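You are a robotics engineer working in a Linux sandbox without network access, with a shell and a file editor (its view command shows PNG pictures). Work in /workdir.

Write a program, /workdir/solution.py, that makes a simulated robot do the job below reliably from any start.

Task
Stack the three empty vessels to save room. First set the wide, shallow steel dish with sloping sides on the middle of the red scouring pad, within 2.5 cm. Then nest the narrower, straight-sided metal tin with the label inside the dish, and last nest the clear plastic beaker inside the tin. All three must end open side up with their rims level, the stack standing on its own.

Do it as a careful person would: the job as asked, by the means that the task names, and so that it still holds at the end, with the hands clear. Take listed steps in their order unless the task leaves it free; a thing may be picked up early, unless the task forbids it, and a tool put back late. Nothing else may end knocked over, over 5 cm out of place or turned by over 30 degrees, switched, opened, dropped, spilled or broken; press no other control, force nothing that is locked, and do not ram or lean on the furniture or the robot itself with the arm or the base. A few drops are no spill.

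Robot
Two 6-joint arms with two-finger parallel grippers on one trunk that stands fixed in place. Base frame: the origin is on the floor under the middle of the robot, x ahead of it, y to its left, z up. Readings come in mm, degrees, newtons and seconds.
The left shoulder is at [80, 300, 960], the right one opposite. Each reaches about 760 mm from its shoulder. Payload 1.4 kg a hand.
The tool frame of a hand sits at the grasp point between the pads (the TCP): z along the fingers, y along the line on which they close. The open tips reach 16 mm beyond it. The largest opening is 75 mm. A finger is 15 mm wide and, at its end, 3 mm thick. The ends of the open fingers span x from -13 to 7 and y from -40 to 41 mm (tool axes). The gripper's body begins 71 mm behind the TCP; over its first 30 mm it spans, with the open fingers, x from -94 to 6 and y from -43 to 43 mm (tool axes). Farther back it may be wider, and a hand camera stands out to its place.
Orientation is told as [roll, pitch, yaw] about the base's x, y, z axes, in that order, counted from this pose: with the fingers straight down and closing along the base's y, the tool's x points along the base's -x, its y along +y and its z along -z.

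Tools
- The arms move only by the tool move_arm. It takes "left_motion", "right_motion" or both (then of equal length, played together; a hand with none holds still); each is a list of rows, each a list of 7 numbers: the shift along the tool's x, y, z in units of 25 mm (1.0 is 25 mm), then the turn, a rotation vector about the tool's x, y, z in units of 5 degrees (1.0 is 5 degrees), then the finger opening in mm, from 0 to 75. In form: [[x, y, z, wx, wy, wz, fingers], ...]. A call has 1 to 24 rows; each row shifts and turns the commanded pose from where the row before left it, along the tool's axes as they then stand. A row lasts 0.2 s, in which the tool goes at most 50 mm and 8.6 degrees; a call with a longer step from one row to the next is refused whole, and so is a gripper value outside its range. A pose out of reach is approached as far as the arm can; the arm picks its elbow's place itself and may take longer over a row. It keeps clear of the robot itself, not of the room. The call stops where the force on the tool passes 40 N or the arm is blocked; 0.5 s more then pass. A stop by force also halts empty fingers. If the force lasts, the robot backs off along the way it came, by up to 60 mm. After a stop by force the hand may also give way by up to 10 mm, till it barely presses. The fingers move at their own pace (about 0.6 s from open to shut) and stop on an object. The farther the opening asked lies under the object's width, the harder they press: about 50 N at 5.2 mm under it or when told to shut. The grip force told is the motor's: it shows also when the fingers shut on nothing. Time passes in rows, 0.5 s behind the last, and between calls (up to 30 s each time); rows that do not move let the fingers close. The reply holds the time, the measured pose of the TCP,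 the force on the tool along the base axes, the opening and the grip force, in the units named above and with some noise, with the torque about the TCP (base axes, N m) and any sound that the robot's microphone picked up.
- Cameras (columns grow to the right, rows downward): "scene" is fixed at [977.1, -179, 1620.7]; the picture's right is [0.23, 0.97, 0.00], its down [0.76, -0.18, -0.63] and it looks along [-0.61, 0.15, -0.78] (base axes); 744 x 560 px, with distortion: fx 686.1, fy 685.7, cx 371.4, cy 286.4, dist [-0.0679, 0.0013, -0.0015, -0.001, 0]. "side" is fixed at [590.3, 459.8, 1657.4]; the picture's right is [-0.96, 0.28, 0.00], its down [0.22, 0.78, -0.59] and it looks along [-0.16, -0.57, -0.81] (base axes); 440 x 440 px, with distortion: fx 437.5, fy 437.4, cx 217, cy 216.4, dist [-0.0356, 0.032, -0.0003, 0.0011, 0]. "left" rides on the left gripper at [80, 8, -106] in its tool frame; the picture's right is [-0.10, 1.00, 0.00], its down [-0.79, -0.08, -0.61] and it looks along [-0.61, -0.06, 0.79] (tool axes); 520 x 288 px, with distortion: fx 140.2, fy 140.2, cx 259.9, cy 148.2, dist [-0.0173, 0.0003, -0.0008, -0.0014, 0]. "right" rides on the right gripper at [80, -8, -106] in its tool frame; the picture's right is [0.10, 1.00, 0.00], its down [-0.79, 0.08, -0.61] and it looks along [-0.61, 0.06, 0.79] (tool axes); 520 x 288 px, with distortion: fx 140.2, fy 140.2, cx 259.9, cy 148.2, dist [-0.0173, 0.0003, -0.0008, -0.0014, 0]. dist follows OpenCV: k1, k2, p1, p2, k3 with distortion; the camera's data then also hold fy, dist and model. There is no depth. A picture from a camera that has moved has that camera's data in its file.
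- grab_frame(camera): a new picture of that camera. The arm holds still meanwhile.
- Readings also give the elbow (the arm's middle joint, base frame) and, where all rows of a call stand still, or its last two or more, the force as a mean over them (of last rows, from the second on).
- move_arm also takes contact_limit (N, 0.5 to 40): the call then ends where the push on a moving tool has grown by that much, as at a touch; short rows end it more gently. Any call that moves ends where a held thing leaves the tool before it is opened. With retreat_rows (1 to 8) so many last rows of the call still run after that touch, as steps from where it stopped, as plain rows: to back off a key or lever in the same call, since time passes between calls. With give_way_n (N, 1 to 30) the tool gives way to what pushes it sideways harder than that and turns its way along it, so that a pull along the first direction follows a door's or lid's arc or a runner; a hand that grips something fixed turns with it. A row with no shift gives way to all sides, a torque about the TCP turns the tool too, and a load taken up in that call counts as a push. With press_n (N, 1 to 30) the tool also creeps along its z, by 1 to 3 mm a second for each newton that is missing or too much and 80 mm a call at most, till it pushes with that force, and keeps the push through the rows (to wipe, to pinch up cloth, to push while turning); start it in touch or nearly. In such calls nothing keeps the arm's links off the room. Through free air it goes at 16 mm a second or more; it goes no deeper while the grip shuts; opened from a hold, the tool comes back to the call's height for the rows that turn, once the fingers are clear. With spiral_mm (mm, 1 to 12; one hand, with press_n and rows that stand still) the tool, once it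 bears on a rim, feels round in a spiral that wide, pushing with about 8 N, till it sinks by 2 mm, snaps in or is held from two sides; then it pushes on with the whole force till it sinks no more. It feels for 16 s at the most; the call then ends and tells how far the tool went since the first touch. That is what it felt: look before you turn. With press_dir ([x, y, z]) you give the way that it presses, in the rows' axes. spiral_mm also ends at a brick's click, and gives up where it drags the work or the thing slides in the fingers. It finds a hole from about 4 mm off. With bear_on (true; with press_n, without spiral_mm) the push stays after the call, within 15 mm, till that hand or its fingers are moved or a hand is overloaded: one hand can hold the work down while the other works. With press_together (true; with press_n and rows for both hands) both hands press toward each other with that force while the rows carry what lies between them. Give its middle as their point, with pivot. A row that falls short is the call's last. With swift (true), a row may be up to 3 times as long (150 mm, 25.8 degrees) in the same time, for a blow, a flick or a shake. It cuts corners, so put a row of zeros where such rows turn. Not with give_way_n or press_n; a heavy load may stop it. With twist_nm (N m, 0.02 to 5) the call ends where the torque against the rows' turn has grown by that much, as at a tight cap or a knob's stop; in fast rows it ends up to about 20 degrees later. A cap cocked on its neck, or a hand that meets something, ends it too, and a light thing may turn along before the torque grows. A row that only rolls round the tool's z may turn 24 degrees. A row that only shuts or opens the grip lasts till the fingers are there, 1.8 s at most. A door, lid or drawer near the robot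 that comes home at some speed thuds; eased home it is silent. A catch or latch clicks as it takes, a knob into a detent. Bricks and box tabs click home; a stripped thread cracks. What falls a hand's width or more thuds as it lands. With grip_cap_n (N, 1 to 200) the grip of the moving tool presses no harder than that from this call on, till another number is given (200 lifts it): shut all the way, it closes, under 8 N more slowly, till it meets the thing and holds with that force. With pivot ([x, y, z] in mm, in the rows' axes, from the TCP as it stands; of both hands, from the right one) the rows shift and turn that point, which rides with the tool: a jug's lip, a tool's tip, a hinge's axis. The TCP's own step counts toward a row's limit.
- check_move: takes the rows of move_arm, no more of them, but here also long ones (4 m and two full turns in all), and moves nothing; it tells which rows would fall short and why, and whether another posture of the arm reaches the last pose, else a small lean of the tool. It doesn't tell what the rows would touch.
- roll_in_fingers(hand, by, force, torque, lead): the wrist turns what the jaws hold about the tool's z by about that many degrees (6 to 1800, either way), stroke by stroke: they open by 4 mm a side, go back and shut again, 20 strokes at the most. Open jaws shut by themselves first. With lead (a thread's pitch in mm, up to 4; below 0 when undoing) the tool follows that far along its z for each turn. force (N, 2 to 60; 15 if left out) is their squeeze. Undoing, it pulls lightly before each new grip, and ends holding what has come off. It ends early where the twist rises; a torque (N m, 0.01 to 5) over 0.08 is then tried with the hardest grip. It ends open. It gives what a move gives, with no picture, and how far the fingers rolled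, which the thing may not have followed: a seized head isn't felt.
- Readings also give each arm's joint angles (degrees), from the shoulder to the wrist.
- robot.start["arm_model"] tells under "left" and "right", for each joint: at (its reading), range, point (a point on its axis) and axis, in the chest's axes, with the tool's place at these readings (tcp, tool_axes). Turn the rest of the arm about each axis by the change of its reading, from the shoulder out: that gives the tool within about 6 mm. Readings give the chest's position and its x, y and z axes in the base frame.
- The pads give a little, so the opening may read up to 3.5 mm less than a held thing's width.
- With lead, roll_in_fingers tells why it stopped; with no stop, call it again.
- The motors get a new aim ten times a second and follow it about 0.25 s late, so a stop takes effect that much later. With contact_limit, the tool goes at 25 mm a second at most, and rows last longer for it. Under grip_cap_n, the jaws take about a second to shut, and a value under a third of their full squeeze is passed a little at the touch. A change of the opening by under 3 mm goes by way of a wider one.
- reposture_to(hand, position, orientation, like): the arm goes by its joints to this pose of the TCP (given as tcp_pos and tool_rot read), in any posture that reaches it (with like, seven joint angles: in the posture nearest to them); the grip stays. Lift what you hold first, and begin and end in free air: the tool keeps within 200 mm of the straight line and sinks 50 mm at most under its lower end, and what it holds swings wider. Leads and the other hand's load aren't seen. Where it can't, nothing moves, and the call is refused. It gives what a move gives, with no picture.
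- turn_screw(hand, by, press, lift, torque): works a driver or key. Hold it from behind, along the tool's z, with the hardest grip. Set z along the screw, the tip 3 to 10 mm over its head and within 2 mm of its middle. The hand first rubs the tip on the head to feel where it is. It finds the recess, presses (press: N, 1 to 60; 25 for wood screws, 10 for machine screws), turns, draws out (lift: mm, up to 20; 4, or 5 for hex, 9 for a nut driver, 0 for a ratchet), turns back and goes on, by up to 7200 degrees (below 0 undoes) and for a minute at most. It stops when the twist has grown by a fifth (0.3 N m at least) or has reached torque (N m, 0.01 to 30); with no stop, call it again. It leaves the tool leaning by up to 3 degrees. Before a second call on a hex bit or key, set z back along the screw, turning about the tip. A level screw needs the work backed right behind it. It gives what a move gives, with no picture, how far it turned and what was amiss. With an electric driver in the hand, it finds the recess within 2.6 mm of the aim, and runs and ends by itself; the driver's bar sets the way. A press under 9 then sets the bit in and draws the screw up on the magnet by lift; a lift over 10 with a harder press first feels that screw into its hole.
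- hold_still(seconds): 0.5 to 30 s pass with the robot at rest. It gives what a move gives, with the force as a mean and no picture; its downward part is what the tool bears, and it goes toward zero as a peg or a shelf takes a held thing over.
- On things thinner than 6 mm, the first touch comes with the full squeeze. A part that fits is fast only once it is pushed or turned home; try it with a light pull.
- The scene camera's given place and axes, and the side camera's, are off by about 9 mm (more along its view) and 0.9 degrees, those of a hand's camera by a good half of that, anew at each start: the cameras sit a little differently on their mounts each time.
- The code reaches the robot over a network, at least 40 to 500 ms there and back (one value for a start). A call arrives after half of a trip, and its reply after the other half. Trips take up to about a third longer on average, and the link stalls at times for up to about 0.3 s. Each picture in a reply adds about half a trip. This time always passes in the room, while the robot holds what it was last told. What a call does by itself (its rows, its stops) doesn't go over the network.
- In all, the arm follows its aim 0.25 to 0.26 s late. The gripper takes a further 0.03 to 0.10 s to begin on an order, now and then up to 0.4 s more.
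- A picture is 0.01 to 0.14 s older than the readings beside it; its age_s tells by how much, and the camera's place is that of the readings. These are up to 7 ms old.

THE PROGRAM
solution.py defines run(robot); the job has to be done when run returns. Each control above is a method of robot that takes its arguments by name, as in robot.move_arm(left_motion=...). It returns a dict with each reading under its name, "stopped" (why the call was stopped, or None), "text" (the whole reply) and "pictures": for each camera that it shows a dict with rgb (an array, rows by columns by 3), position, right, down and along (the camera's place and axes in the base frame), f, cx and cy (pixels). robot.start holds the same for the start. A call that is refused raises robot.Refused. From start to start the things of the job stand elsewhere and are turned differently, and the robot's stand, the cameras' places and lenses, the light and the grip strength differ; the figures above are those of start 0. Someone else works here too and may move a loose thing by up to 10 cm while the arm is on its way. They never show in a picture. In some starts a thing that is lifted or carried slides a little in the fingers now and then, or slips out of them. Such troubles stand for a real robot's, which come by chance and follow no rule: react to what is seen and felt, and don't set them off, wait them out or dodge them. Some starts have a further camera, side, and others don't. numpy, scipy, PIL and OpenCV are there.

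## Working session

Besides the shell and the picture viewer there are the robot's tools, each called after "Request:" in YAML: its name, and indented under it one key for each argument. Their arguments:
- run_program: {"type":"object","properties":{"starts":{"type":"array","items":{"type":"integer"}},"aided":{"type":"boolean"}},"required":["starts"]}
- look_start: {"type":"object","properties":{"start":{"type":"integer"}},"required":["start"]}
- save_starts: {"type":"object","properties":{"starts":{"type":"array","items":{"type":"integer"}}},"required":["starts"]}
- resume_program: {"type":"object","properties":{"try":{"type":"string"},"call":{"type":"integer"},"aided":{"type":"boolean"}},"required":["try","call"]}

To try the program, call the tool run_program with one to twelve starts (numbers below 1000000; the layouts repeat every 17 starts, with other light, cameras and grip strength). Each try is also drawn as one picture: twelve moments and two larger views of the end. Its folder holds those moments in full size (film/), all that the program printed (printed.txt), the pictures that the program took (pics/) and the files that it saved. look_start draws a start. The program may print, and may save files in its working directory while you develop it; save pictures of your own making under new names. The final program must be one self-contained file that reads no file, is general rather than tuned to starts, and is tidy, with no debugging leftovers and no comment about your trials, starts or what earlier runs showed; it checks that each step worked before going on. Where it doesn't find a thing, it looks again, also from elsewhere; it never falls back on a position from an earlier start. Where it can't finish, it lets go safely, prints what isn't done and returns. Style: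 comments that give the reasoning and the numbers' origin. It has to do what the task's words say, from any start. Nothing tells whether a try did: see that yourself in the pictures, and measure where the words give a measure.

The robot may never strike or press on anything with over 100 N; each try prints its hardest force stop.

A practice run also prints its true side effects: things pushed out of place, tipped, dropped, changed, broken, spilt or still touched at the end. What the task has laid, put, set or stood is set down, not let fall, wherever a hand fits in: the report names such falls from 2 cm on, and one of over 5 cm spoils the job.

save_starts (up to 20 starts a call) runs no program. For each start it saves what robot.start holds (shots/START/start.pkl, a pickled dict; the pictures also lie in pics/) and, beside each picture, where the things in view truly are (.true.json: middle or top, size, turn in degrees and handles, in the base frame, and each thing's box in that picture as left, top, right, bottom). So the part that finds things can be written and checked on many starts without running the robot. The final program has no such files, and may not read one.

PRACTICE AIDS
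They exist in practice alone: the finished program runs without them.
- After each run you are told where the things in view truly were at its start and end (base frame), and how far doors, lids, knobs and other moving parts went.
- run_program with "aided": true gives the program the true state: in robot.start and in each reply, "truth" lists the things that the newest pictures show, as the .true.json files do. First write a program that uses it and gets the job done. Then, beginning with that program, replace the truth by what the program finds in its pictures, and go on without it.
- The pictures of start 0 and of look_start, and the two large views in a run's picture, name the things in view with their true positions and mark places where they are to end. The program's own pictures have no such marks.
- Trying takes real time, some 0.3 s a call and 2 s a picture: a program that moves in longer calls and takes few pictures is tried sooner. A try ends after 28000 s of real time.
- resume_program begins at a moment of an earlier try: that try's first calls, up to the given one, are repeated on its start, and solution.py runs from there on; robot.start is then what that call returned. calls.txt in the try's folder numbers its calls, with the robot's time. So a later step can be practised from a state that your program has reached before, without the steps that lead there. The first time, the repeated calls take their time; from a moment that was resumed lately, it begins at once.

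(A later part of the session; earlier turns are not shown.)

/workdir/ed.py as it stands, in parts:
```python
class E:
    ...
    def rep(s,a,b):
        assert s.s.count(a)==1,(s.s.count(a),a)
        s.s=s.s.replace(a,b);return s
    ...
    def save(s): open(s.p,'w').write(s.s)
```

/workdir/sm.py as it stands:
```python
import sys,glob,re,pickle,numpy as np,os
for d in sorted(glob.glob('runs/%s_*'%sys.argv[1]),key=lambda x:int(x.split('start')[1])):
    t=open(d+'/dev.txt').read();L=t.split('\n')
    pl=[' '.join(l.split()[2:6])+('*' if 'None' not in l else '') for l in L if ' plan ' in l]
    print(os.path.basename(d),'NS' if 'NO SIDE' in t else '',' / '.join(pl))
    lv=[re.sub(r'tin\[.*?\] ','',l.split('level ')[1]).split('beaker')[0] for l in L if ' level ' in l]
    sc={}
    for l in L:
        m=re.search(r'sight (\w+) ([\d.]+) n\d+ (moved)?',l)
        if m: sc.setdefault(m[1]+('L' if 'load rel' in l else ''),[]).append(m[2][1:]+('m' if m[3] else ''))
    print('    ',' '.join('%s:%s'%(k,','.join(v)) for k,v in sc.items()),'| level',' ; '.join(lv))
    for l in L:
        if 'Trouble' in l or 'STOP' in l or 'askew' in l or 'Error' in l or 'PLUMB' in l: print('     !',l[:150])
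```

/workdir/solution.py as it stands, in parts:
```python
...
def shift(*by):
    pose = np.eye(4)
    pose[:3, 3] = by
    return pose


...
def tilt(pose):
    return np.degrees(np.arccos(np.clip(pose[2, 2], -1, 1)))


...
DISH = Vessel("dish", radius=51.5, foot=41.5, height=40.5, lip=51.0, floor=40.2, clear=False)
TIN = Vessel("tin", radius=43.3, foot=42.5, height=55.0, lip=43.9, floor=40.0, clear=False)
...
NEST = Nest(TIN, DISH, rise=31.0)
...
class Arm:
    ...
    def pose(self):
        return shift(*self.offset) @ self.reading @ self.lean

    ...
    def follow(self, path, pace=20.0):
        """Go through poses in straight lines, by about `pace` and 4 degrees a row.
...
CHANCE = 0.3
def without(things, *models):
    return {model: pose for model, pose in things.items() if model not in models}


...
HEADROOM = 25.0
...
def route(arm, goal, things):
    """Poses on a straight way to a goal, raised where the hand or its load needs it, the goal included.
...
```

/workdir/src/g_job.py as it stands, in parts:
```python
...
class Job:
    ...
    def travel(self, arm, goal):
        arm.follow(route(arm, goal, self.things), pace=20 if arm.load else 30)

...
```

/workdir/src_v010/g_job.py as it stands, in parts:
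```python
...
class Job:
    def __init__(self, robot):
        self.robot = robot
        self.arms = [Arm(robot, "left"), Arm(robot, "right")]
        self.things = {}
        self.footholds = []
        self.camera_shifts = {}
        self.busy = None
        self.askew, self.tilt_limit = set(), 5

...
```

```bash
cd /workdir && cat src/g_job.py
```

```text
# -------------------------------------------------------------------- the job

STEPS = ((DISH, PAD), (TIN, DISH), (BEAKER, TIN))
# With the load right above them, the ends of the pad and half of the tin are hidden or
# out of the picture; so a support is first looked at from this far back and aside.
STAND_OFF = {PAD: 45, DISH: 0, TIN: 85}


class Job:
    def __init__(self, robot):
        self.robot = robot
        self.arms = [Arm(robot, "left"), Arm(robot, "right")]
        self.things = {}  # the map
        self.footholds = []  # where things have stood, and so where there is counter
        self.camera_shifts = {}  # from a camera's own positions to the map's
        self.busy = None  # the arm at work
        self.gripped = None  # where its hand closed on the load, and its offset there
        self.askew, self.tilt_limit = set(), 4
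        # The headings at which the hands look down: over the middle of their halves, then further in and out.
        self.posts = itertools.cycle((-7, -25, 10))

    # ---- moving about

    def travel(self, arm, goal):
        arm.follow(route(arm, goal, self.things), pace=20 if arm.load else 30)

    def park(self, arm):
        """Draw the hand back from the counter, out of the other's way and of the cameras' sight."""
        goal = shift(*arm.base) @ spin(0, 0, 15 * arm.outward) @ shift(280, 0, 20) @ attitude(0, 25)
        if gap(arm.pose, goal)[0] > 40:
            self.travel(arm, goal)

    def overlook(self, arm, heading):
        """Look down on the hand's half of the counter, from 50 mm above the finished stack."""
        arm.opening = 75.0
        # Any steeper or further out, and the wrist comes to its stop.
        goal = shift(*arm.base[:2], 965) @ spin(0, 0, heading * arm.outward) @ shift(385, 0, 0) @ attitude(0, 12)
        self.travel(arm, goal)
        # Here the dark fingers stand out against the counter.
        arm.calibrate()
        view = arm.look()
        self.park(arm)
        return view

    # ---- mapping

    def survey(self, from_above):
        """Map the counter with the fixed cameras, and if asked with those of the hands as well."""
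        for arm in self.arms:
            self.park(arm)
        views = {}
        if from_above:
            heading = next(self.posts)
            views = {arm.hand: self.overlook(arm, heading) for arm in self.arms}
        for camera in ("side", "scene"):
            if camera in self.robot.start["pictures"]:
                views[camera] = View(self.robot.grab_frame(camera=camera)["pictures"][camera])
        self.chart(views)

    def chart(self, views):
        believed = {model: pose for model, pose in self.things.items() if model in VESSELS}
        pads = {camera: find_block(view, PAD, AREA, believed) for camera, view in views.items()}
        pads = {camera: pose for camera, pose in pads.items() if pose is not None}
        if not pads:
            self.things = without(self.things, PAD)
            return
        # Each camera is some 15 mm off in its own way, so the views are laid over each other at the pad.
        # The first map lies at their mean; later ones keep to it by the last camera in the list.
        lead = list(pads)[-1]
        if lead not in self.camera_shifts:
            middle = np.mean([origin(pose) for pose in pads.values()], axis=0)
            self.camera_shifts[lead] = shift(*middle - origin(pads[lead]))
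        things = {PAD: self.camera_shifts[lead] @ pads[lead]}
        aligned = [(views[camera].moved(shift(*origin(things[PAD]) - origin(pad)) @ views[camera].pose),
                    12 if camera in ("side", "scene") else 24) for camera, pad in reversed(pads.items())]
        things, _ = find_vessels(aligned, things, believed)
        for view, _ in aligned:
            brush = None if BRUSH in things else view.spot(BRUSH, AREA, things)
            if brush is not None:
                things[BRUSH] = brush
        self.things = things
        self.footholds += [origin(pose) for pose in things.values()
                           if all(norm((origin(pose) - old)[:2]) > 25 for old in self.footholds)]

    def missing(self):
        return [model.name for model in (PAD, *VESSELS) if model not in self.things]

    def seated(self, vessel, support):
        pose, goal = self.things[vessel], seat(vessel, support, self.things)
        # The dish may lie 25 mm off, less what the map may be wrong; the others have no more room than this.
        return apart(pose, goal) < 19 and abs(pose[2, 3] - goal[2, 3]) < 5 and vessel not in self.askew

    def next_move(self):
        """The vessel to move and its support (None: put it aside), or None when all is done."""
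        for k, (vessel, support) in enumerate(STEPS):
            if not self.seated(vessel, support):
                for other in reversed(VESSELS[k + 1:]):
                    if any(overlap(other, self.things[other], vessel, self.things[x]) for x in (vessel, support)):
                        return other, None
                return vessel, support
        return None

    # ---- looking closely

    def search(self, arm, view, model, guess, offsets, doubt):
        """A thing's pose in a hand's view and its score; `doubt` is that of its position at an offset."""
        others = without(self.things, model, DISH if model is NEST else None, TIN if model is NEST else None)
        if arm.load:
            others[arm.load] = arm.pose @ arm.held
        # The view is upright to 1 degree, and its heading right to 3.
        return view.find(model, guess, offsets, (doubt, doubt, doubt / 2, 1, 1, 3), others)

    def sight(self, arm, view, model, first):
        """Find a thing of the map in a hand's view and register the arm by it; tells if it was moved."""
        known = self.things[model]
        # Little of the nested tin shows from the side, so it is sought together with the dish.
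        shape = NEST if model is TIN and arm.load else model
        # After a long way the readings may be 35 mm off, after a short one a third of that.
        # In height they are 25 off until a grip has proven the registration.
        slack, heights = 36 if first else 12, range(-24, 25, 8) if first and not arm.load else (-8, 0, 8)
        seen, score = self.search(arm, view, shape, known, disc(slack, heights), 8)
        if score < 0.5:
            # Someone may have moved it, by up to 100 mm, but not into a neighbour.
            guess, offsets = known, disc(100 + slack, heights)
            for other, pose in without(self.things, PAD, BRUSH, arm.load).items():
                if apart(pose, known) > 25:
                    offsets = offsets[norm((origin(known) + offsets - origin(pose))[:, :2], axis=1) > other.radius]
            if model is PAD:
                guess, offsets = view.spot(PAD, AREA, without(self.things, arm.load)), disc(36, heights)
            if guess is not None:
                elsewhere, better = self.search(arm, view, shape, guess, offsets, 8)
                # The more places are tried, the better the best of them fits by chance.
                if better > max(score, 0.37) + 0.08:
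                    seen, score = elsewhere, better
        if score < 0.35:
            raise Trouble(f"the {arm.hand} camera does not see the {model.name}")
        moved = apart(seen, known) > slack + 8
        if moved:
            known = located(levelled(seen) if model is PAD else known, np.r_[origin(seen)[:2], known[2, 3]])
            self.things[model] = known
        arm.register(seen, known)
        return moved

    def check_load(self, arm, view):
        """See that the vessel is still in the fingers, and how it lies there; tells if it has swung."""
        if arm.width < EMPTY:
            raise Trouble(f"the {arm.load.name} is not in the fingers")
        view = view.moved(arm.mount)
        # It can slide along the pads and turn between them; a curved wall also rolls a little on them.
        for slide, turn in ((6, 6), (18, 36)):
            span, starts = np.arange(-slide, slide + 1, 3), []
            offsets = grid(span, [0], span).reshape(-1, 3)
            for roll, angle in itertools.product((-5, 0, 5), range(-turn, turn + 1, 6)):
                guess = spin(*roll * arm.held[:3, 0]) @ spin(0, angle, 0) @ arm.held
                scores = view.scan(arm.load, guess, offsets, {})
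                starts.append((scores.max(), shift(*offsets[scores.argmax()]) @ guess))
            starts = [arm.held] + [guess for _, guess in sorted(starts, key=lambda x: -x[0])[:5]]
            fits = [view.fit(arm.load, guess, (3, 2, 3, 3, 4, 3), {}, pivot=np.zeros(3)) for guess in starts]
            # Of fits that are about as good, the one with the least change is believed.
            held, score = max(fits, key=lambda fit: fit[1] - 0.004 * sum(gap(fit[0], arm.held)))
            if score > 0.42:
                break
        if score < 0.3:
            raise Trouble(f"the {arm.load.name} does not show in the fingers")
        swing, arm.held = tilt(inv(arm.held) @ held), held
        return swing > 6

    def check_level(self):
        """Look closely at the nested tin, which can rest askew on the dish's sloping wall."""
        place = self.things[TIN]
        arm = min(self.arms, key=lambda arm: norm(origin(place) - arm.base))
        self.travel(arm, place @ spin(0, 0, arm.heading(place)) @ shift(-70, 55 * arm.outward, 80) @ attitude(0, 35))
        view = arm.look()
        self.park(arm)
        offsets, others = disc(30, range(-24, 25, 8)), without(self.things, TIN)
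        nest, _ = view.find(NEST, place, offsets, (8, 8, 8, 1, 1, 1), {})
        view = view.moved(shift(*origin(place) - origin(nest)) @ view.pose)
        seen, score = max((view.find(TIN, place @ spin(*turn, 0), disc(6), (4, 4, 3, 5, 5, 5), others)
                           for turn in ((0, 0), (9, 0), (-9, 0), (0, 9), (0, -9))), key=lambda fit: fit[1])
        # The tilt is seen to about 1.5 degrees; each new try makes do with a little more.
        if score > 0.4 and tilt(seen) > self.tilt_limit:
            print(f"The tin lies {tilt(seen):.0f} degrees askew.")
            self.askew, self.tilt_limit = {TIN}, self.tilt_limit + 2

    # ---- picking and placing

    def approach(self, arm, grip):
        """Bring the open fingers over a vessel by sight; gives the hand's pose to grip it, or None if it was moved."""
        vessel, arm.opening = grip.vessel, grip.opening
        _, turned = stance(arm, grip.tool, grip.opening, self.things[vessel], 0, self.things)
        goal = turned @ grip.tool
        # From behind the fingers' line and a little above, the whole vessel is in view.
        self.travel(arm, shift(0, 0, 35) @ goal @ shift(0, 0, -70))
        if self.sight(arm, arm.look(), vessel, first=True) or arm.stretch(goal) > arm.FULL_STRETCH:
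            return None
        arm.settle(shift(0, 0, 38) @ goal, within=4)  # the tips are 15 mm above the rim
        return None if self.sight(arm, arm.look(), vessel, first=False) else goal

    def pick(self, arm, grip, goal):
        vessel = grip.vessel
        arm.settle(shift(0, 0, 30) @ goal)
        arm.follow([goal], pace=8)
        arm.settle(goal, within=3)
        if gap(arm.pose, goal)[0] > 8:
            raise Trouble(f"the fingers do not get round the {vessel.name}")
        held = inv(arm.pose) @ goal @ inv(grip.tool)
        arm.set_fingers(0)
        narrowest, widest = (2.5, 12) if grip.side else (50, 66)
        if not narrowest < arm.width < widest:
            raise Trouble(f"the fingers closed to {arm.width} mm, which is not the {vessel.name}")
        # Closing has drawn the vessel into the middle between the pads.
        arm.load, arm.held = vessel, shift(0, inv(grip.tool)[1, 3] - held[1, 3], 0) @ held
        self.gripped, self.askew = (arm.pose, arm.offset), self.askew - {vessel}
        arm.rise(rise_over(vessel, self.things[vessel], self.things) + HEADROOM - 8)
        self.check_load(arm, arm.look())

    def hang_over(self, arm, place, short=0):
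        """Carry the load above a place, or stop short of it and as far to the side.

        Gives the load's pose at the place, turned to suit the arm, and its rise.
        """
        rise = rise_over(arm.load, place, self.things)
        _, turned = stance(arm, inv(arm.held), arm.width, place, rise, without(self.things, arm.load))
        if turned is None:
            raise Trouble(f"the {arm.hand} hand does not get the {arm.load.name} to its place")
        # A load beside the hand must not get between camera and support; else the nearer side is taken.
        beside = inv(arm.held)[1, 3]
        side = np.sign(-beside if abs(beside) > 20 else (inv(turned) @ arm.pose)[1, 3])
        self.travel(arm, turned @ shift(-short, side * short, rise + HEADROOM - 8) @ inv(arm.held))
        return turned, rise

    def line_up(self, arm, support):
        """Bring the load level over the middle of its support, by sight.

        Gives the load's pose when seated, or None if load or support has shifted meanwhile.
        """
        goal, rise = self.hang_over(arm, seat(arm.load, support, self.things), STAND_OFF[support])
        view = arm.look()
        if self.check_load(arm, view) | self.sight(arm, view, support, first=True):
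            return None
        over = shift(0, 0, rise) @ goal
        if STAND_OFF[support]:
            self.travel(arm, over @ inv(arm.held))
        # The tin has 6 mm of room in the dish and stays as tilted as it is put in; the others have 13 or more.
        exact = 2.0 if arm.load is TIN else 4.0
        for k in range(6):
            arm.settle(over @ inv(arm.held))
            view = arm.look()
            self.check_load(arm, view)
            if support is not PAD:  # without its ends, the pad's outline would fit anywhere along it
                seen, score = self.search(arm, view, support, self.things[support], disc(9), 3)
                if score < 0.22:  # half of the tin's rim alone gives 0.3
                    return None
                arm.register(seen, self.things[support])
            load, allowed = arm.pose @ arm.held, exact * (1 if k < 4 else 2)
            if apart(load, over) < allowed and tilt(load) < 0.75 * allowed:
                return goal
        return None

    def stack(self, arm, support):
        for _ in range(4):
            goal = self.line_up(arm, support)
            if goal is not None:
                return self.set_down(arm, goal)
        raise Trouble(f"the {arm.load.name} does not come to lie over the {support.name}")

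    def set_down(self, arm, goal):
        height = arm.lower(goal @ inv(arm.held))
        # A vessel that has caught on a rim stops 25 mm or more above its place.
        if height > 16:
            arm.rise(20)
            raise Trouble(f"the {arm.load.name} met something {height:.0f} mm above its place")
        self.things[arm.load] = goal
        arm.let_go()

    def put_back(self, arm):
        """Stand the load where it came from, or on a free place near there."""
        source, others = self.things[arm.load], without(self.things, arm.load)
        places = free_places(arm.load, self.things, self.footholds)
        if not any(overlap(arm.load, source, other, others[other]) for other in others if other in VESSELS):
            places.append(source)
        costs = [stance(arm, inv(arm.held), arm.width, place, 12, others)[0] + 0.2 * apart(place, source) for place in places]
        if min(costs, default=np.inf) < np.inf:
            self.set_down(arm, self.hang_over(arm, places[np.argmin(costs)])[0])
        else:
            self.undo_grip(arm)

    def undo_grip(self, arm):
        """The last resort: take the hand back to where it closed, and let go once the load is borne."""
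        hand, _ = self.gripped
        self.travel(arm, shift(0, 0, rise_over(arm.load, self.things[arm.load], self.things) + HEADROOM) @ hand)
        arm.lower(hand)
        arm.let_go()

    def plan(self, vessel, support):
        """Arm and grip for a move, and the free place to go to if it cannot go to the support."""
        things = self.things
        goal = support and seat(vessel, support, things)
        cost, arm, grip = best_grip(self.arms, vessel, goal, things) if support else (np.inf, None, None)
        # Handing a vessel on by way of the counter is worth it only where the direct way is tight.
        best = cost - 45, arm, grip, None
        if cost > 45:
            for place in free_places(vessel, things, self.footholds):
                if apart(place, things[vessel]) > 40:
                    cost, arm, grip = best_grip(self.arms, vessel, place, things)
                    if support and cost < best[0]:
                        cost += best_grip(self.arms, vessel, goal, {**things, vessel: place})[0]
                    best = min(best, (cost + 0.01 * apart(place, things[vessel]), arm, grip, place), key=lambda x: x[0])
        if best[1] is None:
            raise Trouble(f"no hand can move the {vessel.name} to its place")
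        return best[1:]

    def move(self, vessel, support):
        for _ in range(4):
            arm, grip, place = self.plan(vessel, support)
            for other in self.arms:
                if other is not arm:
                    self.park(other)
            self.busy = arm
            goal = self.approach(arm, grip)
            if goal is not None:
                break
        else:
            raise Trouble(f"the {vessel.name} does not stay in its place")
        print(f"The {arm.hand} hand takes the {vessel.name} " + ("aside." if place is not None else f"to the {support.name}."))
        self.pick(arm, grip, goal)
        if place is None:
            self.stack(arm, support)
        else:
            self.set_down(arm, self.hang_over(arm, place)[0])
        self.busy = None

    def recover(self):
        """After trouble: stand whatever is still held on the counter, and lift the hand clear."""
        arm = self.busy
        if arm:
            if arm.load:
                _, arm.offset = self.gripped  # a later sighting may have been wrong
                arm.set_fingers(0)  # a stop halts the fingers, so the width tells only now
            if arm.load and arm.width > EMPTY:
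                self.put_back(arm)
            else:
                arm.let_go()
                arm.offset = np.zeros(3)
            self.park(arm)
            self.busy = None

    def work(self):
        """Map the counter, move a vessel, and so on, until the map shows the finished stack."""
        unsure = True
        # Three moves do the job; the rest are for handing on and for setting things right.
        for moves_left in range(14, -1, -1):
            try:
                self.recover()
                self.survey(from_above=unsure)
                for _ in range(3):
                    if self.missing():
                        self.survey(from_above=True)
                if self.missing():
                    return
                if self.seated(TIN, DISH):
                    self.check_level()
                move = self.next_move()
                if move is None or not moves_left:
                    return
                self.move(*move)
                unsure = False
            except Trouble as trouble:
                print(f"Trouble: {trouble}.")
                unsure = True

    def leave(self):
        """Whatever has happened, end with empty hands drawn back."""
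        for arm in self.arms:
            try:
                if arm.load:
                    self.undo_grip(arm)
                self.park(arm)
            except Trouble as trouble:
                print(f"Trouble: {trouble}.")

    def undone(self):
        if self.missing():
            return [f"the {name} is not found, or not upright" for name in self.missing()]
        return [f"the {vessel.name} does not sit level in the middle of the {support.name}"
                for vessel, support in STEPS if not self.seated(vessel, support)]


def run(robot):
    job = Job(robot)
    try:
        job.work()
    finally:
        job.leave()
    print(f"Not done: {'; '.join(job.undone())}." if job.undone() else "The three vessels are stacked on the pad.")
```

```bash
cd /workdir && cat ed.py mk.sh dev.sh && cat > e1.py <<'EOF'
from ed import E
e=E('g_job.py')
e.rep("self.askew, self.tilt_limit = set(), 4","self.askew, self.tilt_limit = set(), 5")
e.rep("if score > 0.4 and tilt(seen) > self.tilt_limit:","if score > CHANCE and tilt(seen) > self.tilt_limit:")
e.rep("""        self.travel(arm, turned @ shift(-short, side * short, rise + HEADROOM - 8) @ inv(arm.held))
        return turned, rise
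""","""        routes = [route(arm, turned @ shift(-short, side * short * share, rise + HEADROOM - 8) @ inv(arm.held), self.things)
                  for share in (1, 0.5, 0)]
        # The step aside is not worth a climb over a neighbour.
        peaks = np.array([max(pose[2, 3] for pose in poses) for poses in routes])
        arm.follow(routes[np.argmax(peaks < peaks.min() + 15)])
        return turned, rise
""")
e.rep("""        others = without(self.things, model, DISH if model is NEST else None, TIN if model is NEST else None)
""","""        others = without(self.things, *((TIN, DISH) if model is NEST else (model,)))
""")
e.save()
EOF
python e1.py && sh dev.sh && python -c "import ast;ast.parse(open('solution.py').read())"; ls runs | tail -5
```

```text
class E:
    def __init__(s,p): s.p='/workdir/src/'+p;s.s=open(s.p).read()
    def rep(s,a,b):
        assert s.s.count(a)==1,(s.s.count(a),a)
        s.s=s.s.replace(a,b);return s
    def cut(s,a,b,new):
        i=s.s.index(a);j=s.s.index(b,i) if b else len(s.s);s.s=s.s[:i]+new+s.s[j:];return s
    def save(s): open(s.p,'w').write(s.s)
cd /workdir
cat src/a_head.py src/b_models.py src/c_view.py src/d_arm.py src/e_map.py $(ls src/f_*.py src/g_*.py 2>/dev/null) > vis.py
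cd /workdir; sh mk.sh; cat vis.py src/z_dev.py > solution.py; python -c "import solution"
012_start35
012_start36
012_start37
012_start39
012_start58
```

Request:
run_program:
  starts: [35,40,42,43,45,46,47,48]
  aided: true

```text
start 35: the program ran to its end; ended at 227 s after 125 calls; force stops 0; side effects: none; picture: runs/013_start35/film.png
truly, at the start (base frame, mm): weighing dish middle [543.0, -193.0, 820.0], turned 171.0 degrees; scouring pad middle [682.0, -31.0, 805.0], turned 149.0 degrees; scrap tin middle [655.0, -461.0, 828.0], turned -10.0 degrees; degreaser beaker middle [537.0, 63.0, 843.0], turned 148.0 degrees; nail brush middle [625.0, 228.0, 817.0], turned -90.0 degrees; jaws drawer middle [702.0, 235.0, 687.0], slid to 0.0 (shut 0.0, open 420.0); green start button middle [786.0, -385.0, 850.0], slid to -0.0 (shut 0.0, open 4.0); black stop button middle [786.0, -435.0, 850.0], slid to -0.0 (shut 0.0, open 4.0); blue count clear button middle [786.0, -485.0, 850.0], slid to -0.0 (shut 0.0, open 4.0)
truly, at the end (base frame, mm): weighing dish middle [687.0, -26.0, 829.0], turned 150.0 degrees; scouring pad middle [682.0, -31.0, 804.0], turned 149.0 degrees; scrap tin middle [687.0, -26.0, 853.0], turned -3.0 degrees; degreaser beaker middle [688.0, -27.0, 872.0], turned 135.0 degrees; nail brush middle [625.0, 228.0, 817.0], turned -90.0 degrees
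truly, parts that move: jaws drawer slides from 0 (shut) to 420 (open) mm: 0 at the start, 0 to 0 on the way, 0 at the end; green start button slides from 0 (shut) to 4 (open) mm: -0 at the start, -0 to -0 on the way, -0 at the end; black stop button slides from 0 (shut) to 4 (open) mm: -0 at the start, -0 to -0 on the way, -0 at the end; blue count clear button slides from 0 (shut) to 4 (open) mm: -0 at the start, -0 to -0 on the way, -0 at the end; cell light switch turns from 0 (shut) to 90 (open) degrees: 90 at the start, 90 to 90 on the way, 90 at the end; console emergency stop slides from 0 (shut) to 8 (open) mm: 0 at the start, 0 to 0 on the way, 0 at the end; narrow cupboard door turns from 0 (shut) to 100 (open) degrees: 0 at the start, 0 to 0 on the way, 0 at the end; collets drawer slides from 0 (shut) to 420 (open) mm: 0 at the start, 0 to 0 on the way, 0 at the end
The three vessels are stacked on the pad.

start 40: the program ran to its end; ended at 255 s after 113 calls; force stops 0; side effects: none; picture: runs/013_start40/film.png
truly, at the start (base frame, mm): weighing dish middle [648.0, -365.0, 820.0], turned 55.0 degrees; scouring pad middle [632.0, -132.0, 805.0], turned 108.0 degrees; scrap tin middle [500.0, -505.0, 828.0], turned 164.0 degrees; degreaser beaker middle [501.0, -11.0, 843.0], turned 111.0 degrees; nail brush middle [575.0, 129.0, 817.0], turned -90.0 degrees; jaws drawer middle [652.0, 185.0, 687.0], slid to 0.0 (shut 0.0, open 420.0); green start button middle [736.0, -435.0, 850.0], slid to -0.0 (shut 0.0, open 4.0); black stop button middle [736.0, -485.0, 850.0], slid to -0.0 (shut 0.0, open 4.0); blue count clear button middle [736.0, -535.0, 850.0], slid to -0.0 (shut 0.0, open 4.0); collets drawer middle [652.0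, 185.0, 557.0], slid to 0.0 (shut 0.0, open 420.0)
truly, at the end (base frame, mm): weighing dish middle [641.0, -127.0, 829.0], turned 96.0 degrees; scouring pad middle [634.0, -131.0, 804.0], turned 108.0 degrees; scrap tin middle [641.0, -127.0, 853.0], turned -150.0 degrees; degreaser beaker middle [649.0, -125.0, 872.0], turned 95.0 degrees; nail brush middle [575.0, 129.0, 817.0], turned -90.0 degrees; green start button middle [736.0, -435.0, 850.0], slid to -0.0 (shut 0.0, open 4.0); black stop button middle [736.0, -485.0, 850.0], slid to -0.0 (shut 0.0, open 4.0)
truly, parts that move: jaws drawer slides from 0 (shut) to 420 (open) mm: 0 at the start, 0 to 0 on the way, 0 at the end; green start button slides from 0 (shut) to 4 (open) mm: -0 at the start, -0 to -0 on the way, -0 at the end; black stop button slides from 0 (shut) to 4 (open) mm: -0 at the start, -0 to -0 on the way, -0 at the end; blue count clear button slides from 0 (shut) to 4 (open) mm: -0 at the start, -0 to -0 on the way, -0 at the end; collets drawer slides from 0 (shut) to 420 (open) mm: 0 at the start, 0 to 0 on the way, 0 at the end; cell light switch turns from 0 (shut) to 90 (open) degrees: 90 at the start, 90 to 90 on the way, 90 at the end; console emergency stop slides from 0 (shut) to 8 (open) mm: 0 at the start, 0 to 0 on the way, 0 at the end; main switch turns from 0 (shut) to 90 (open) degrees: 90 at the start, 90 to 90 on the way, 90 at the end
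The three vessels are stacked on the pad.

start 42: the program ran to its end; ended at 244 s after 115 calls; force stops 0; side effects: none; picture: runs/013_start42/film.png
truly, at the start (base frame, mm): weighing dish middle [550.0, -80.0, 820.0], turned 170.0 degrees; scouring pad middle [571.0, 74.0, 805.0], turned -19.0 degrees; scrap tin middle [440.0, -281.0, 828.0], turned 74.0 degrees; degreaser beaker middle [551.0, 254.0, 843.0], turned 18.0 degrees; nail brush middle [570.0, 370.0, 817.0], turned -90.0 degrees; jaws drawer middle [602.0, 235.0, 687.0], slid to 0.0 (shut 0.0, open 420.0); green start button middle [686.0, -385.0, 850.0], slid to -0.0 (shut 0.0, open 4.0); black stop button middle [686.0, -435.0, 850.0], slid to -0.0 (shut 0.0, open 4.0); blue count clear button middle [686.0, -485.0, 850.0], slid to -0.0 (shut 0.0, open 4.0); cell light switch middle [682.0, -556.0, 852.0], turned to 90.0 degrees (shut 0.0, open 90.0); collets drawer middle [602.0, 235.0, 557.0], slid to 0.0 (shut 0.0, open 420.0); console emergency stop middle [669.0, -600.0, 935.0], slid to 0.0 (shut 0.0, open 8.0); main switch middle [682.0, -631.0, 852.0], turned to 90.0 degrees (shut 0.0, open 90.0)
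truly, at the end (base frame, mm): weighing dish middle [581.0, 75.0, 829.0], turned -179.0 degrees; scouring pad middle [572.0, 74.0, 804.0], turned -19.0 degrees; scrap tin middle [582.0, 75.0, 853.0], turned 83.0 degrees; degreaser beaker middle [594.0, 72.0, 871.0], turned 0.0 degrees; nail brush middle [570.0, 370.0, 817.0], turned -90.0 degrees; green start button middle [686.0, -385.0, 850.0], slid to -0.0 (shut 0.0, open 4.0); black stop button middle [686.0, -435.0, 850.0], slid to -0.0 (shut 0.0, open 4.0); blue count clear button middle [686.0, -485.0, 850.0], slid to -0.0 (shut 0.0, open 4.0); console emergency stop middle [669.0, -600.0, 935.0], slid to 0.0 (shut 0.0, open 8.0); jaws drawer middle [602.0, 235.0, 687.0], slid to 0.0 (shut 0.0, open 420.0); cell light switch middle [682.0, -556.0, 852.0], turned to 90.0 degrees (shut 0.0, open 90.0)
truly, parts that move: jaws drawer slides from 0 (shut) to 420 (open) mm: 0 at the start, 0 to 0 on the way, 0 at the end; green start button slides from 0 (shut) to 4 (open) mm: -0 at the start, -0 to -0 on the way, -0 at the end; black stop button slides from 0 (shut) to 4 (open) mm: -0 at the start, -0 to -0 on the way, -0 at the end; blue count clear button slides from 0 (shut) to 4 (open) mm: -0 at the start, -0 to -0 on the way, -0 at the end; cell light switch turns from 0 (shut) to 90 (open) degrees: 90 at the start, 90 to 90 on the way, 90 at the end; collets drawer slides from 0 (shut) to 420 (open) mm: 0 at the start, 0 to 0 on the way, 0 at the end; console emergency stop slides from 0 (shut) to 8 (open) mm: 0 at the start, 0 to 0 on the way, 0 at the end; main switch turns from 0 (shut) to 90 (open) degrees: 90 at the start, 90 to 90 on the way, 90 at the end
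The three vessels are stacked on the pad.

start 43: the program ran to its end; ended at 212 s after 100 calls; force stops 0; side effects: none; picture: runs/013_start43/film.png
truly, at the start (base frame, mm): weighing dish middle [518.0, -261.0, 820.0], turned -10.0 degrees; scouring pad middle [589.0, -101.0, 805.0], turned 23.0 degrees; scrap tin middle [558.0, -426.0, 828.0], turned 161.0 degrees; degreaser beaker middle [586.0, 29.0, 843.0], turned 97.0 degrees; nail brush middle [575.0, 135.0, 817.0], turned -90.0 degrees; jaws drawer middle [652.0, 185.0, 687.0], slid to 0.0 (shut 0.0, open 420.0); green start button middle [736.0, -435.0, 850.0], slid to -0.0 (shut 0.0, open 4.0); black stop button middle [736.0, -485.0, 850.0], slid to -0.0 (shut 0.0, open 4.0); blue count clear button middle [736.0, -535.0, 850.0], slid to -0.0 (shut 0.0, open 4.0); collets drawer middle [652.0, 185.0, 557.0], slid to 0.0 (shut 0.0, open 420.0)
truly, at the end (base frame, mm): weighing dish middle [591.0, -99.0, 829.0], turned 8.0 degrees; scouring pad middle [590.0, -101.0, 804.0], turned 23.0 degrees; scrap tin middle [591.0, -99.0, 853.0], turned -157.0 degrees; degreaser beaker middle [596.0, -97.0, 872.0], turned 86.0 degrees; nail brush middle [575.0, 135.0, 817.0], turned -90.0 degrees; green start button middle [736.0, -435.0, 850.0], slid to -0.0 (shut 0.0, open 4.0); black stop button middle [736.0, -485.0, 850.0], slid to -0.0 (shut 0.0, open 4.0)
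truly, parts that move: jaws drawer slides from 0 (shut) to 420 (open) mm: 0 at the start, 0 to 0 on the way, 0 at the end; green start button slides from 0 (shut) to 4 (open) mm: -0 at the start, -0 to -0 on the way, -0 at the end; black stop button slides from 0 (shut) to 4 (open) mm: -0 at the start, -0 to -0 on the way, -0 at the end; blue count clear button slides from 0 (shut) to 4 (open) mm: -0 at the start, -0 to -0 on the way, -0 at the end; collets drawer slides from 0 (shut) to 420 (open) mm: 0 at the start, 0 to 0 on the way, 0 at the end; narrow cupboard door turns from 0 (shut) to 100 (open) degrees: 0 at the start, 0 to 0 on the way, 0 at the end; cell light switch turns from 0 (shut) to 90 (open) degrees: 90 at the start, 90 to 90 on the way, 90 at the end; console emergency stop slides from 0 (shut) to 8 (open) mm: 0 at the start, 0 to 0 on the way, 0 at the end
The three vessels are stacked on the pad.

start 45: the program ran to its end; ended at 225 s after 99 calls; force stops 0; side effects: none; picture: runs/013_start45/film.png
truly, at the start (base frame, mm): weighing dish middle [523.0, -227.0, 820.0], turned 27.0 degrees; scouring pad middle [513.0, -94.0, 805.0], turned 179.0 degrees; scrap tin middle [515.0, -380.0, 828.0], turned -66.0 degrees; degreaser beaker middle [608.0, 36.0, 843.0], turned 56.0 degrees; nail brush middle [575.0, 205.0, 817.0], turned -90.0 degrees; jaws drawer middle [652.0, 235.0, 687.0], slid to 0.0 (shut 0.0, open 420.0); green start button middle [736.0, -385.0, 850.0], slid to -0.0 (shut 0.0, open 4.0); black stop button middle [736.0, -435.0, 850.0], slid to -0.0 (shut 0.0, open 4.0); blue count clear button middle [736.0, -485.0, 850.0], slid to -0.0 (shut 0.0, open 4.0); collets drawer middle [652.0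, 235.0, 557.0], slid to 0.0 (shut 0.0, open 420.0); cell light switch middle [732.0, -556.0, 852.0], turned to 90.0 degrees (shut 0.0, open 90.0); console emergency stop middle [719.0, -600.0, 935.0], slid to 0.0 (shut 0.0, open 8.0)
truly, at the end (base frame, mm): weighing dish middle [513.0, -90.0, 829.0], turned 59.0 degrees; scouring pad middle [514.0, -93.0, 804.0], turned 179.0 degrees; scrap tin middle [513.0, -90.0, 853.0], turned -27.0 degrees; degreaser beaker middle [518.0, -94.0, 872.0], turned 41.0 degrees; nail brush middle [575.0, 205.0, 817.0], turned -90.0 degrees; green start button middle [736.0, -385.0, 850.0], slid to -0.0 (shut 0.0, open 4.0); black stop button middle [736.0, -435.0, 850.0], slid to -0.0 (shut 0.0, open 4.0)
truly, parts that move: jaws drawer slides from 0 (shut) to 420 (open) mm: 0 at the start, 0 to 0 on the way, 0 at the end; green start button slides from 0 (shut) to 4 (open) mm: -0 at the start, -0 to -0 on the way, -0 at the end; black stop button slides from 0 (shut) to 4 (open) mm: -0 at the start, -0 to -0 on the way, -0 at the end; blue count clear button slides from 0 (shut) to 4 (open) mm: -0 at the start, -0 to -0 on the way, -0 at the end; collets drawer slides from 0 (shut) to 420 (open) mm: 0 at the start, 0 to 0 on the way, 0 at the end; cell light switch turns from 0 (shut) to 90 (open) degrees: 90 at the start, 90 to 90 on the way, 90 at the end; console emergency stop slides from 0 (shut) to 8 (open) mm: 0 at the start, 0 to 0 on the way, 0 at the end; main switch turns from 0 (shut) to 90 (open) degrees: 90 at the start, 90 to 90 on the way, 90 at the end
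The three vessels are stacked on the pad.

start 46: the program ran to its end; ended at 197 s after 99 calls; force stops 0; side effects: none; picture: runs/013_start46/film.png
truly, at the start (base frame, mm): weighing dish middle [615.0, -294.0, 820.0], turned -159.0 degrees; scouring pad middle [603.0, -88.0, 805.0], turned -180.0 degrees; scrap tin middle [705.0, -438.0, 828.0], turned 177.0 degrees; degreaser beaker middle [698.0, 92.0, 843.0], turned -74.0 degrees; nail brush middle [625.0, 215.0, 817.0], turned -90.0 degrees; jaws drawer middle [702.0, 185.0, 687.0], slid to 0.0 (shut 0.0, open 420.0); green start button middle [786.0, -435.0, 850.0], slid to -0.0 (shut 0.0, open 4.0); black stop button middle [786.0, -485.0, 850.0], slid to -0.0 (shut 0.0, open 4.0)
truly, at the end (base frame, mm): weighing dish middle [615.0, -85.0, 829.0], turned -135.0 degrees; scouring pad middle [604.0, -88.0, 804.0], turned -179.0 degrees; scrap tin middle [615.0, -86.0, 853.0], turned -154.0 degrees; degreaser beaker middle [623.0, -94.0, 872.0], turned -102.0 degrees; nail brush middle [625.0, 215.0, 817.0], turned -90.0 degrees
truly, parts that move: jaws drawer slides from 0 (shut) to 420 (open) mm: 0 at the start, 0 to 0 on the way, 0 at the end; green start button slides from 0 (shut) to 4 (open) mm: -0 at the start, -0 to -0 on the way, -0 at the end; black stop button slides from 0 (shut) to 4 (open) mm: -0 at the start, -0 to -0 on the way, -0 at the end; blue count clear button slides from 0 (shut) to 4 (open) mm: -0 at the start, -0 to -0 on the way, -0 at the end; cell light switch turns from 0 (shut) to 90 (open) degrees: 90 at the start, 90 to 90 on the way, 90 at the end; console emergency stop slides from 0 (shut) to 8 (open) mm: 0 at the start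, 0 to 0 on the way, 0 at the end; narrow cupboard door turns from 0 (shut) to 100 (open) degrees: 0 at the start, 0 to 0 on the way, 0 at the end; collets drawer slides from 0 (shut) to 420 (open) mm: 0 at the start, 0 to 0 on the way, 0 at the end
The three vessels are stacked on the pad.

start 47: the program ran to its end; ended at 216 s after 108 calls; force stops 0; side effects: none; picture: runs/013_start47/film.png
truly, at the start (base frame, mm): weighing dish middle [579.0, -160.0, 820.0], turned 67.0 degrees; scouring pad middle [618.0, 0.0, 805.0], turned 158.0 degrees; scrap tin middle [630.0, -419.0, 828.0], turned 43.0 degrees; degreaser beaker middle [589.0, 131.0, 843.0], turned -13.0 degrees; nail brush middle [575.0, 269.0, 817.0], turned -90.0 degrees; jaws drawer middle [652.0, 185.0, 687.0], slid to 0.0 (shut 0.0, open 420.0); green start button middle [736.0, -435.0, 850.0], slid to -0.0 (shut 0.0, open 4.0); black stop button middle [736.0, -485.0, 850.0], slid to -0.0 (shut 0.0, open 4.0); blue count clear button middle [736.0, -535.0, 850.0], slid to -0.0 (shut 0.0, open 4.0); collets drawer middle [652.0, 185.0, 557.0], slid to 0.0 (shut 0.0, open 420.0)
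truly, at the end (base frame, mm): weighing dish middle [624.0, 5.0, 829.0], turned 53.0 degrees; scouring pad middle [618.0, 0.0, 804.0], turned 158.0 degrees; scrap tin middle [623.0, 4.0, 853.0], turned 91.0 degrees; degreaser beaker middle [632.0, -2.0, 872.0], turned -24.0 degrees; nail brush middle [575.0, 269.0, 817.0], turned -90.0 degrees; green start button middle [736.0, -435.0, 850.0], slid to -0.0 (shut 0.0, open 4.0); black stop button middle [736.0, -485.0, 850.0], slid to -0.0 (shut 0.0, open 4.0)
truly, parts that move: jaws drawer slides from 0 (shut) to 420 (open) mm: 0 at the start, 0 to 0 on the way, 0 at the end; green start button slides from 0 (shut) to 4 (open) mm: -0 at the start, -0 to -0 on the way, -0 at the end; black stop button slides from 0 (shut) to 4 (open) mm: -0 at the start, -0 to -0 on the way, -0 at the end; blue count clear button slides from 0 (shut) to 4 (open) mm: -0 at the start, -0 to -0 on the way, -0 at the end; collets drawer slides from 0 (shut) to 420 (open) mm: 0 at the start, 0 to 0 on the way, 0 at the end; cell light switch turns from 0 (shut) to 90 (open) degrees: 90 at the start, 90 to 90 on the way, 90 at the end; narrow cupboard door turns from 0 (shut) to 100 (open) degrees: 0 at the start, 0 to 0 on the way, 0 at the end; console emergency stop slides from 0 (shut) to 8 (open) mm: 0 at the start, 0 to 0 on the way, 0 at the end
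The three vessels are stacked on the pad.

start 48: the program ran to its end; ended at 212 s after 115 calls; force stops 0; side effects: none; picture: runs/013_start48/film.png
truly, at the start (base frame, mm): weighing dish middle [632.0, -162.0, 820.0], turned -43.0 degrees; scouring pad middle [568.0, 64.0, 805.0], turned 114.0 degrees; scrap tin middle [633.0, -332.0, 828.0], turned 40.0 degrees; degreaser beaker middle [479.0, 238.0, 843.0], turned -59.0 degrees; nail brush middle [575.0, 285.0, 817.0], turned -90.0 degrees; jaws drawer middle [652.0, 235.0, 687.0], slid to 0.0 (shut 0.0, open 420.0); green start button middle [736.0, -385.0, 850.0], slid to -0.0 (shut 0.0, open 4.0); black stop button middle [736.0, -435.0, 850.0], slid to -0.0 (shut 0.0, open 4.0); blue count clear button middle [736.0, -485.0, 850.0], slid to -0.0 (shut 0.0, open 4.0); collets drawer middle [652.0, 235.0, 557.0], slid to 0.0 (shut 0.0, open 420.0); cell light switch middle [732.0, -556.0, 852.0], turned to 90.0 degrees (shut 0.0, open 90.0); console emergency stop middle [719.0, -600.0, 935.0], slid to 0.0 (shut 0.0, open 8.0)
truly, at the end (base frame, mm): weighing dish middle [574.0, 68.0, 829.0], turned -8.0 degrees; scouring pad middle [569.0, 64.0, 804.0], turned 114.0 degrees; scrap tin middle [575.0, 68.0, 853.0], turned 97.0 degrees; degreaser beaker middle [585.0, 64.0, 871.0], turned -75.0 degrees; nail brush middle [575.0, 285.0, 817.0], turned -90.0 degrees; green start button middle [736.0, -385.0, 850.0], slid to -0.0 (shut 0.0, open 4.0); black stop button middle [736.0, -435.0, 850.0], slid to -0.0 (shut 0.0, open 4.0); blue count clear button middle [736.0, -485.0, 850.0], slid to -0.0 (shut 0.0, open 4.0)
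truly, parts that move: jaws drawer slides from 0 (shut) to 420 (open) mm: 0 at the start, 0 to 0 on the way, 0 at the end; green start button slides from 0 (shut) to 4 (open) mm: -0 at the start, -0 to -0 on the way, -0 at the end; black stop button slides from 0 (shut) to 4 (open) mm: -0 at the start, -0 to -0 on the way, -0 at the end; blue count clear button slides from 0 (shut) to 4 (open) mm: -0 at the start, -0 to -0 on the way, -0 at the end; collets drawer slides from 0 (shut) to 420 (open) mm: 0 at the start, 0 to 0 on the way, 0 at the end; cell light switch turns from 0 (shut) to 90 (open) degrees: 90 at the start, 90 to 90 on the way, 90 at the end; console emergency stop slides from 0 (shut) to 8 (open) mm: 0 at the start, 0 to 0 on the way, 0 at the end; main switch turns from 0 (shut) to 90 (open) degrees: 90 at the start, 90 to 90 on the way, 90 at the end
The three vessels are stacked on the pad.
```

```bash
cd /workdir && python sm.py 013; grep -h "##" runs/013_*/dev.txt | grep -v "hand takes" | sort | uniq -c | head; grep -A12 "takes the dish" runs/013_start35/dev.txt | cut -c1-220
```

```text
013_start35  dish right -1 50 / tin right -1 60 / beaker right 0 70
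     dish:.52,.52 padL:.82 tin:.72,.56 dishL:.64,.71,.70,.73,.71,.73,.72 beaker:.68,.55 tinL:.56,.47,.46,.43 | level 0.56 tilt 2.2 nest 0.52 [-1.  2. -2.] t3  ; 0.41 tilt 2.8 nest 0.47 [ 1. -2. -2.] t2 
013_start40 NS dish right 1 45 / tin right 1 45 / beaker right 0 55
     dish:.53,.66 padL:.89 tin:.69,.61 dishL:.82,.79 beaker:.65,.64 tinL:.62,.52 | level 0.62 tilt 0.2 nest 0.64 [ 1. -1. -2.] t0  ; 0.53 tilt 0.1 nest 0.59 [-1.  1. -1.] t1 
013_start42  dish left -1 50 / tin right -1 55 / beaker left 0 45
     dish:.50,.53 padL:.89 tin:.72,.60 dishL:.71,.72,.76,.75,.74,.73 beaker:.77,.68 tinL:.48,.63,.62 | level 0.61 tilt 3.4 nest 0.55 [-4. -1.  2.] t3  ; 0.48 tilt 3.6 nest 0.49 [-6. -2.  3.] t3 
013_start43 NS dish right 1 40 / tin right 1 40 / beaker right 0 50
     dish:.36,.40 padL:.88 tin:.66,.54 dishL:.77,.75 beaker:.61,.56 tinL:.52,.43,.40 | level 0.48 tilt 1.5 nest 0.55 [-0.  2. -2.] t1  ; 0.36 tilt 3.2 nest 0.48 [-3.  2. -1.] t1 
013_start45 NS dish right -1 40 / tin right 1 40 / beaker left 0 50
     dish:.40,.54 padL:.87 tin:.74,.67 dishL:.71,.77 beaker:.71,.65 tinL:.61,.63,.62 | level 0.67 tilt 0.8 nest 0.65 [10. -3. -1.] t1  ; 0.55 tilt 1.9 nest 0.61 [ 9. -3. -1.] t2 
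013_start46 NS dish right 1 40 / tin right -1 60 / beaker left 0 65
     dish:.50,.59 padL:.83 tin:.70,.60 dishL:.75,.73,.71 beaker:.54,.49 tinL:.62,.54,.49 | level 0.55 tilt 1.2 nest 0.60 [-2.  1. -0.] t2  ; 0.47 tilt 2.1 nest 0.55 [-2.  1. -0.] t2 
013_start47  dish right -1 45 / tin right 1 55 / beaker left 0 55
     dish:.54,.60 padL:.90 tin:.77,.66 dishL:.75,.73,.73,.75 beaker:.59,.45 tinL:.56,.54,.57 | level 0.61 tilt 1.3 nest 0.57 [ -1. -13.  15.] t1  ; 0.46 tilt 0.6 nest 0.48 [-1. -2. -7.] t1 
013_start48 NS dish right 1 45 / tin right 1 50 / beaker left 0 40
     dish:.50,.59 padL:.87 tin:.83,.69 dishL:.86,.85,.79,.81,.80,.84 beaker:.63,.52 tinL:.52,.44,.41 | level 0.59 tilt 3.2 nest 0.55 [-0. -5. 10.] t3  ; 0.46 tilt 2.6 nest 0.55 [-1.  3. -0.] t2 
      1  197.3 ## The three vessels are stacked on the pad.
      1  211.4 ## The three vessels are stacked on the pad.
      1  212.3 ## The three vessels are stacked on the pad.
      1  216.4 ## The three vessels are stacked on the pad.
      1  224.5 ## The three vessels are stacked on the pad.
      1  226.6 ## The three vessels are stacked on the pad.
      1  244.3 ## The three vessels are stacked on the pad.
      1  254.9 ## The three vessels are stacked on the pad.
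  36.2 ## The right hand takes the dish to the pad.
  37.8   settle n1 [-0.9  0.3  0.1] 0.4 st340
  39.8   settle n0 [-0.8  0.6 -1.7] 0.3 st333
  41.3   fingers 0 -> 4.1 moved [ 0.   0.  -0.1] dish[548, -192, 799, 846] t3 tin[655, -461, 800, 855] t0 beaker[537, 63, 800, 885] t0
  43.1  load 0.65 w 4.1 d [-1.6 -1.4  1.6] [-0.3 -1.8  2.9] dish[546, -193, 825, 871] t2
  47.0   went right [-1.1 -0.2 -1.3] 0.4
  47.0  load 0.64 w 4.1 d [0.1 0.  0.1] [-0.2  0.   0.2] dish[643, 19, 834, 877] t1
  47.0  sight pad 0.82 n3  corr [-0.9 -1.3  0.3] [-0. -0. -0.] off [-3.  3.  0.] [ 2.5 -1.3 -1.6] | load rel [-38.2  50.9  67.2] tilt [-0.5  0.4] | dish[643, 19, 834, 877] t1 pad[682, -31, 800, 809] t0
  49.5   went right [-1.  -0.2 -0.6] 0.5
  53.8   settle n3 [ 0.2  0.3 -2.3] 0.1 st491
  53.8  load 0.56 w 4.1 d [ 0.1 -0.1 -0.5] [-0.1 -0.4 -0.5] dish[681, -29, 816, 857] t0
  55.3    down [-0.3  0.4 10. ] want 3.0 got -1.2 dish[681, -29, 816, 857] t0
  56.4    down [ 0.3  0.3 10.1] want 3.0 got -0.1 dish[681, -29, 816, 857] t0
```

```bash
cd /workdir && cat rp.py; cat t_s.py; grep "sight dish" runs/013_start43/dev.txt runs/013_start45/dev.txt | head -4 | cut -c1-200
```

```text
import pickle,glob
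from vis import *
NM={'dish':'weighing dish','tin':'scrap tin','beaker':'degreaser beaker','pad':'scouring pad','brush':'nail brush'}
M={m.name:m for m in (DISH,TIN,BEAKER,PAD,BRUSH)}
def log(run): return pickle.load(open(f'runs/{run}/log.pkl','rb'))
def pic(L,i):
    p=dict(L[i][2]);p['rgb']=cv2.imdecode(p['rgb'],cv2.IMREAD_COLOR);return p
def handview(p,mount,width,pose):
    view=View(p).moved(mount)
    body = grid([-94, 6], [-45, 45], [-110, -55]).reshape(-1, 3)
    mask = np.zeros_like(view.usable)
    for corners in (body, *Fingers(width).edges()):
        cv2.fillConvexPoly(mask, cv2.convexHull(view.project(corners).round().astype(np.int32)), 1)
    view.usable &= 1 - cv2.dilate(mask, np.ones((5, 5), np.uint8))
    return view.moved(pose)
def tpose(T,name):
    x=T[NM[name]];return shift(x['centre'][0],x['centre'][1],x['foot_top_z'][1])
def draw(v,rgb,items,k=2,text=''):
    im=cv2.resize(rgb,None,fx=k,fy=k,interpolation=cv2.INTER_CUBIC)
    for model,P,others,col in items:
        _,px,n,cl,_=v.trace(model,P,others,2)
        for a in px[cl>0]: cv2.circle(im,tuple(((a+.5)*k-.5).round().astype(int).tolist()),1,col,-1)
    im=np.ascontiguousarray(im[::-1,::-1])
    cv2.putText(im,text,(3,14),0,0.5,(255,255,0),1)
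    return im
def sheet(ims,cols,name):
    while len(ims)%cols: ims.append(ims[0]*0)
    cv2.imwrite(f'pics/{name}.png',np.vstack([np.hstack(ims[i:i+cols]) for i in range(0,len(ims),cols)])[...,::-1])
# show sight events: args: out name, then run:model:load:index ...
from rp import *
import sys
ims=[]
for a in sys.argv[1:]:
    run,model,ld,idx=a.split(':');L=log(run)
    E=[e for e in L if e[0]=='sight' and e[3]==model and (e[10] or '')==ld]
    for i in idx.split(','):
        _,pi,hand,name,first,vp,ap,mount,width,things,load,held,T=E[int(i)]
        p=pic(L,pi);v=handview(p,mount,width,vp);others={M[k]:x for k,x in things.items() if k not in(name,load)};items=[]
        if load: others[M[load]]=ap@held;items.append((M[load],ap@held,{},(0,160,255)))
        P,sc=v.find(M[name],things[name],disc(36,[-24,-16,-8,0,8,16,24]),(10,10,10,3.5,3.5,3.5),others)
        items+=[(M[name],P,others,(0,255,0))]
        im=draw(v,p['rgb'],items,2,'')[130:,270:770].copy();cv2.putText(im,'%s %s %.2f'%(run[4:],i,sc),(3,14),0,.5,(255,255,0),1);ims.append(im)
sheet(ims,4,'b1')
runs/013_start43/dev.txt:  41.8  sight dish 0.36 n6  corr [-2.8 -2.1  2.9] [-0.  0. -0.] off [-3. -2.  3.] [ 1.1 -1.7  0.1]  dish[518, -261, 800, 841] t0
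runs/013_start43/dev.txt:  47.6  sight dish 0.40 n6  corr [-0.   2.7  1.6] [-0.  0. -0.] off [-3.  1.  5.] [ 1.  -1.2  0.1]  dish[518, -261, 800, 841] t0
runs/013_start43/dev.txt: 106.2  sight dish 0.77 n3  corr [ 5.3 -2.7 -4.4] [-0.  0.  0.] off [ 1. -0. -1.] [ 1.6 -1.5 -0.4] | load rel [ 2.8 -1.1 79.1] tilt [-1.6  1.1] | tin[594, -100, 873, 930] t1 d
runs/013_start43/dev.txt: 108.5  sight dish 0.75 n3  corr [0.3 1.6 0.3] [ 0. -0. -0.] off [ 1.  1. -1.] [ 1.4 -1.2 -0.3] | load rel [-0.   1.  65.4] tilt [ 1.3 -0.3] | tin[588, -98, 860, 918] t1 dish[
```

```bash
cd /workdir && export OMP_NUM_THREADS=1 && python t_s.py 013_start43:dish::0,1 013_start45:dish::0,1 013_start47:beaker::0,1 013_start46:beaker::0,1
```

```text
(no output)
```

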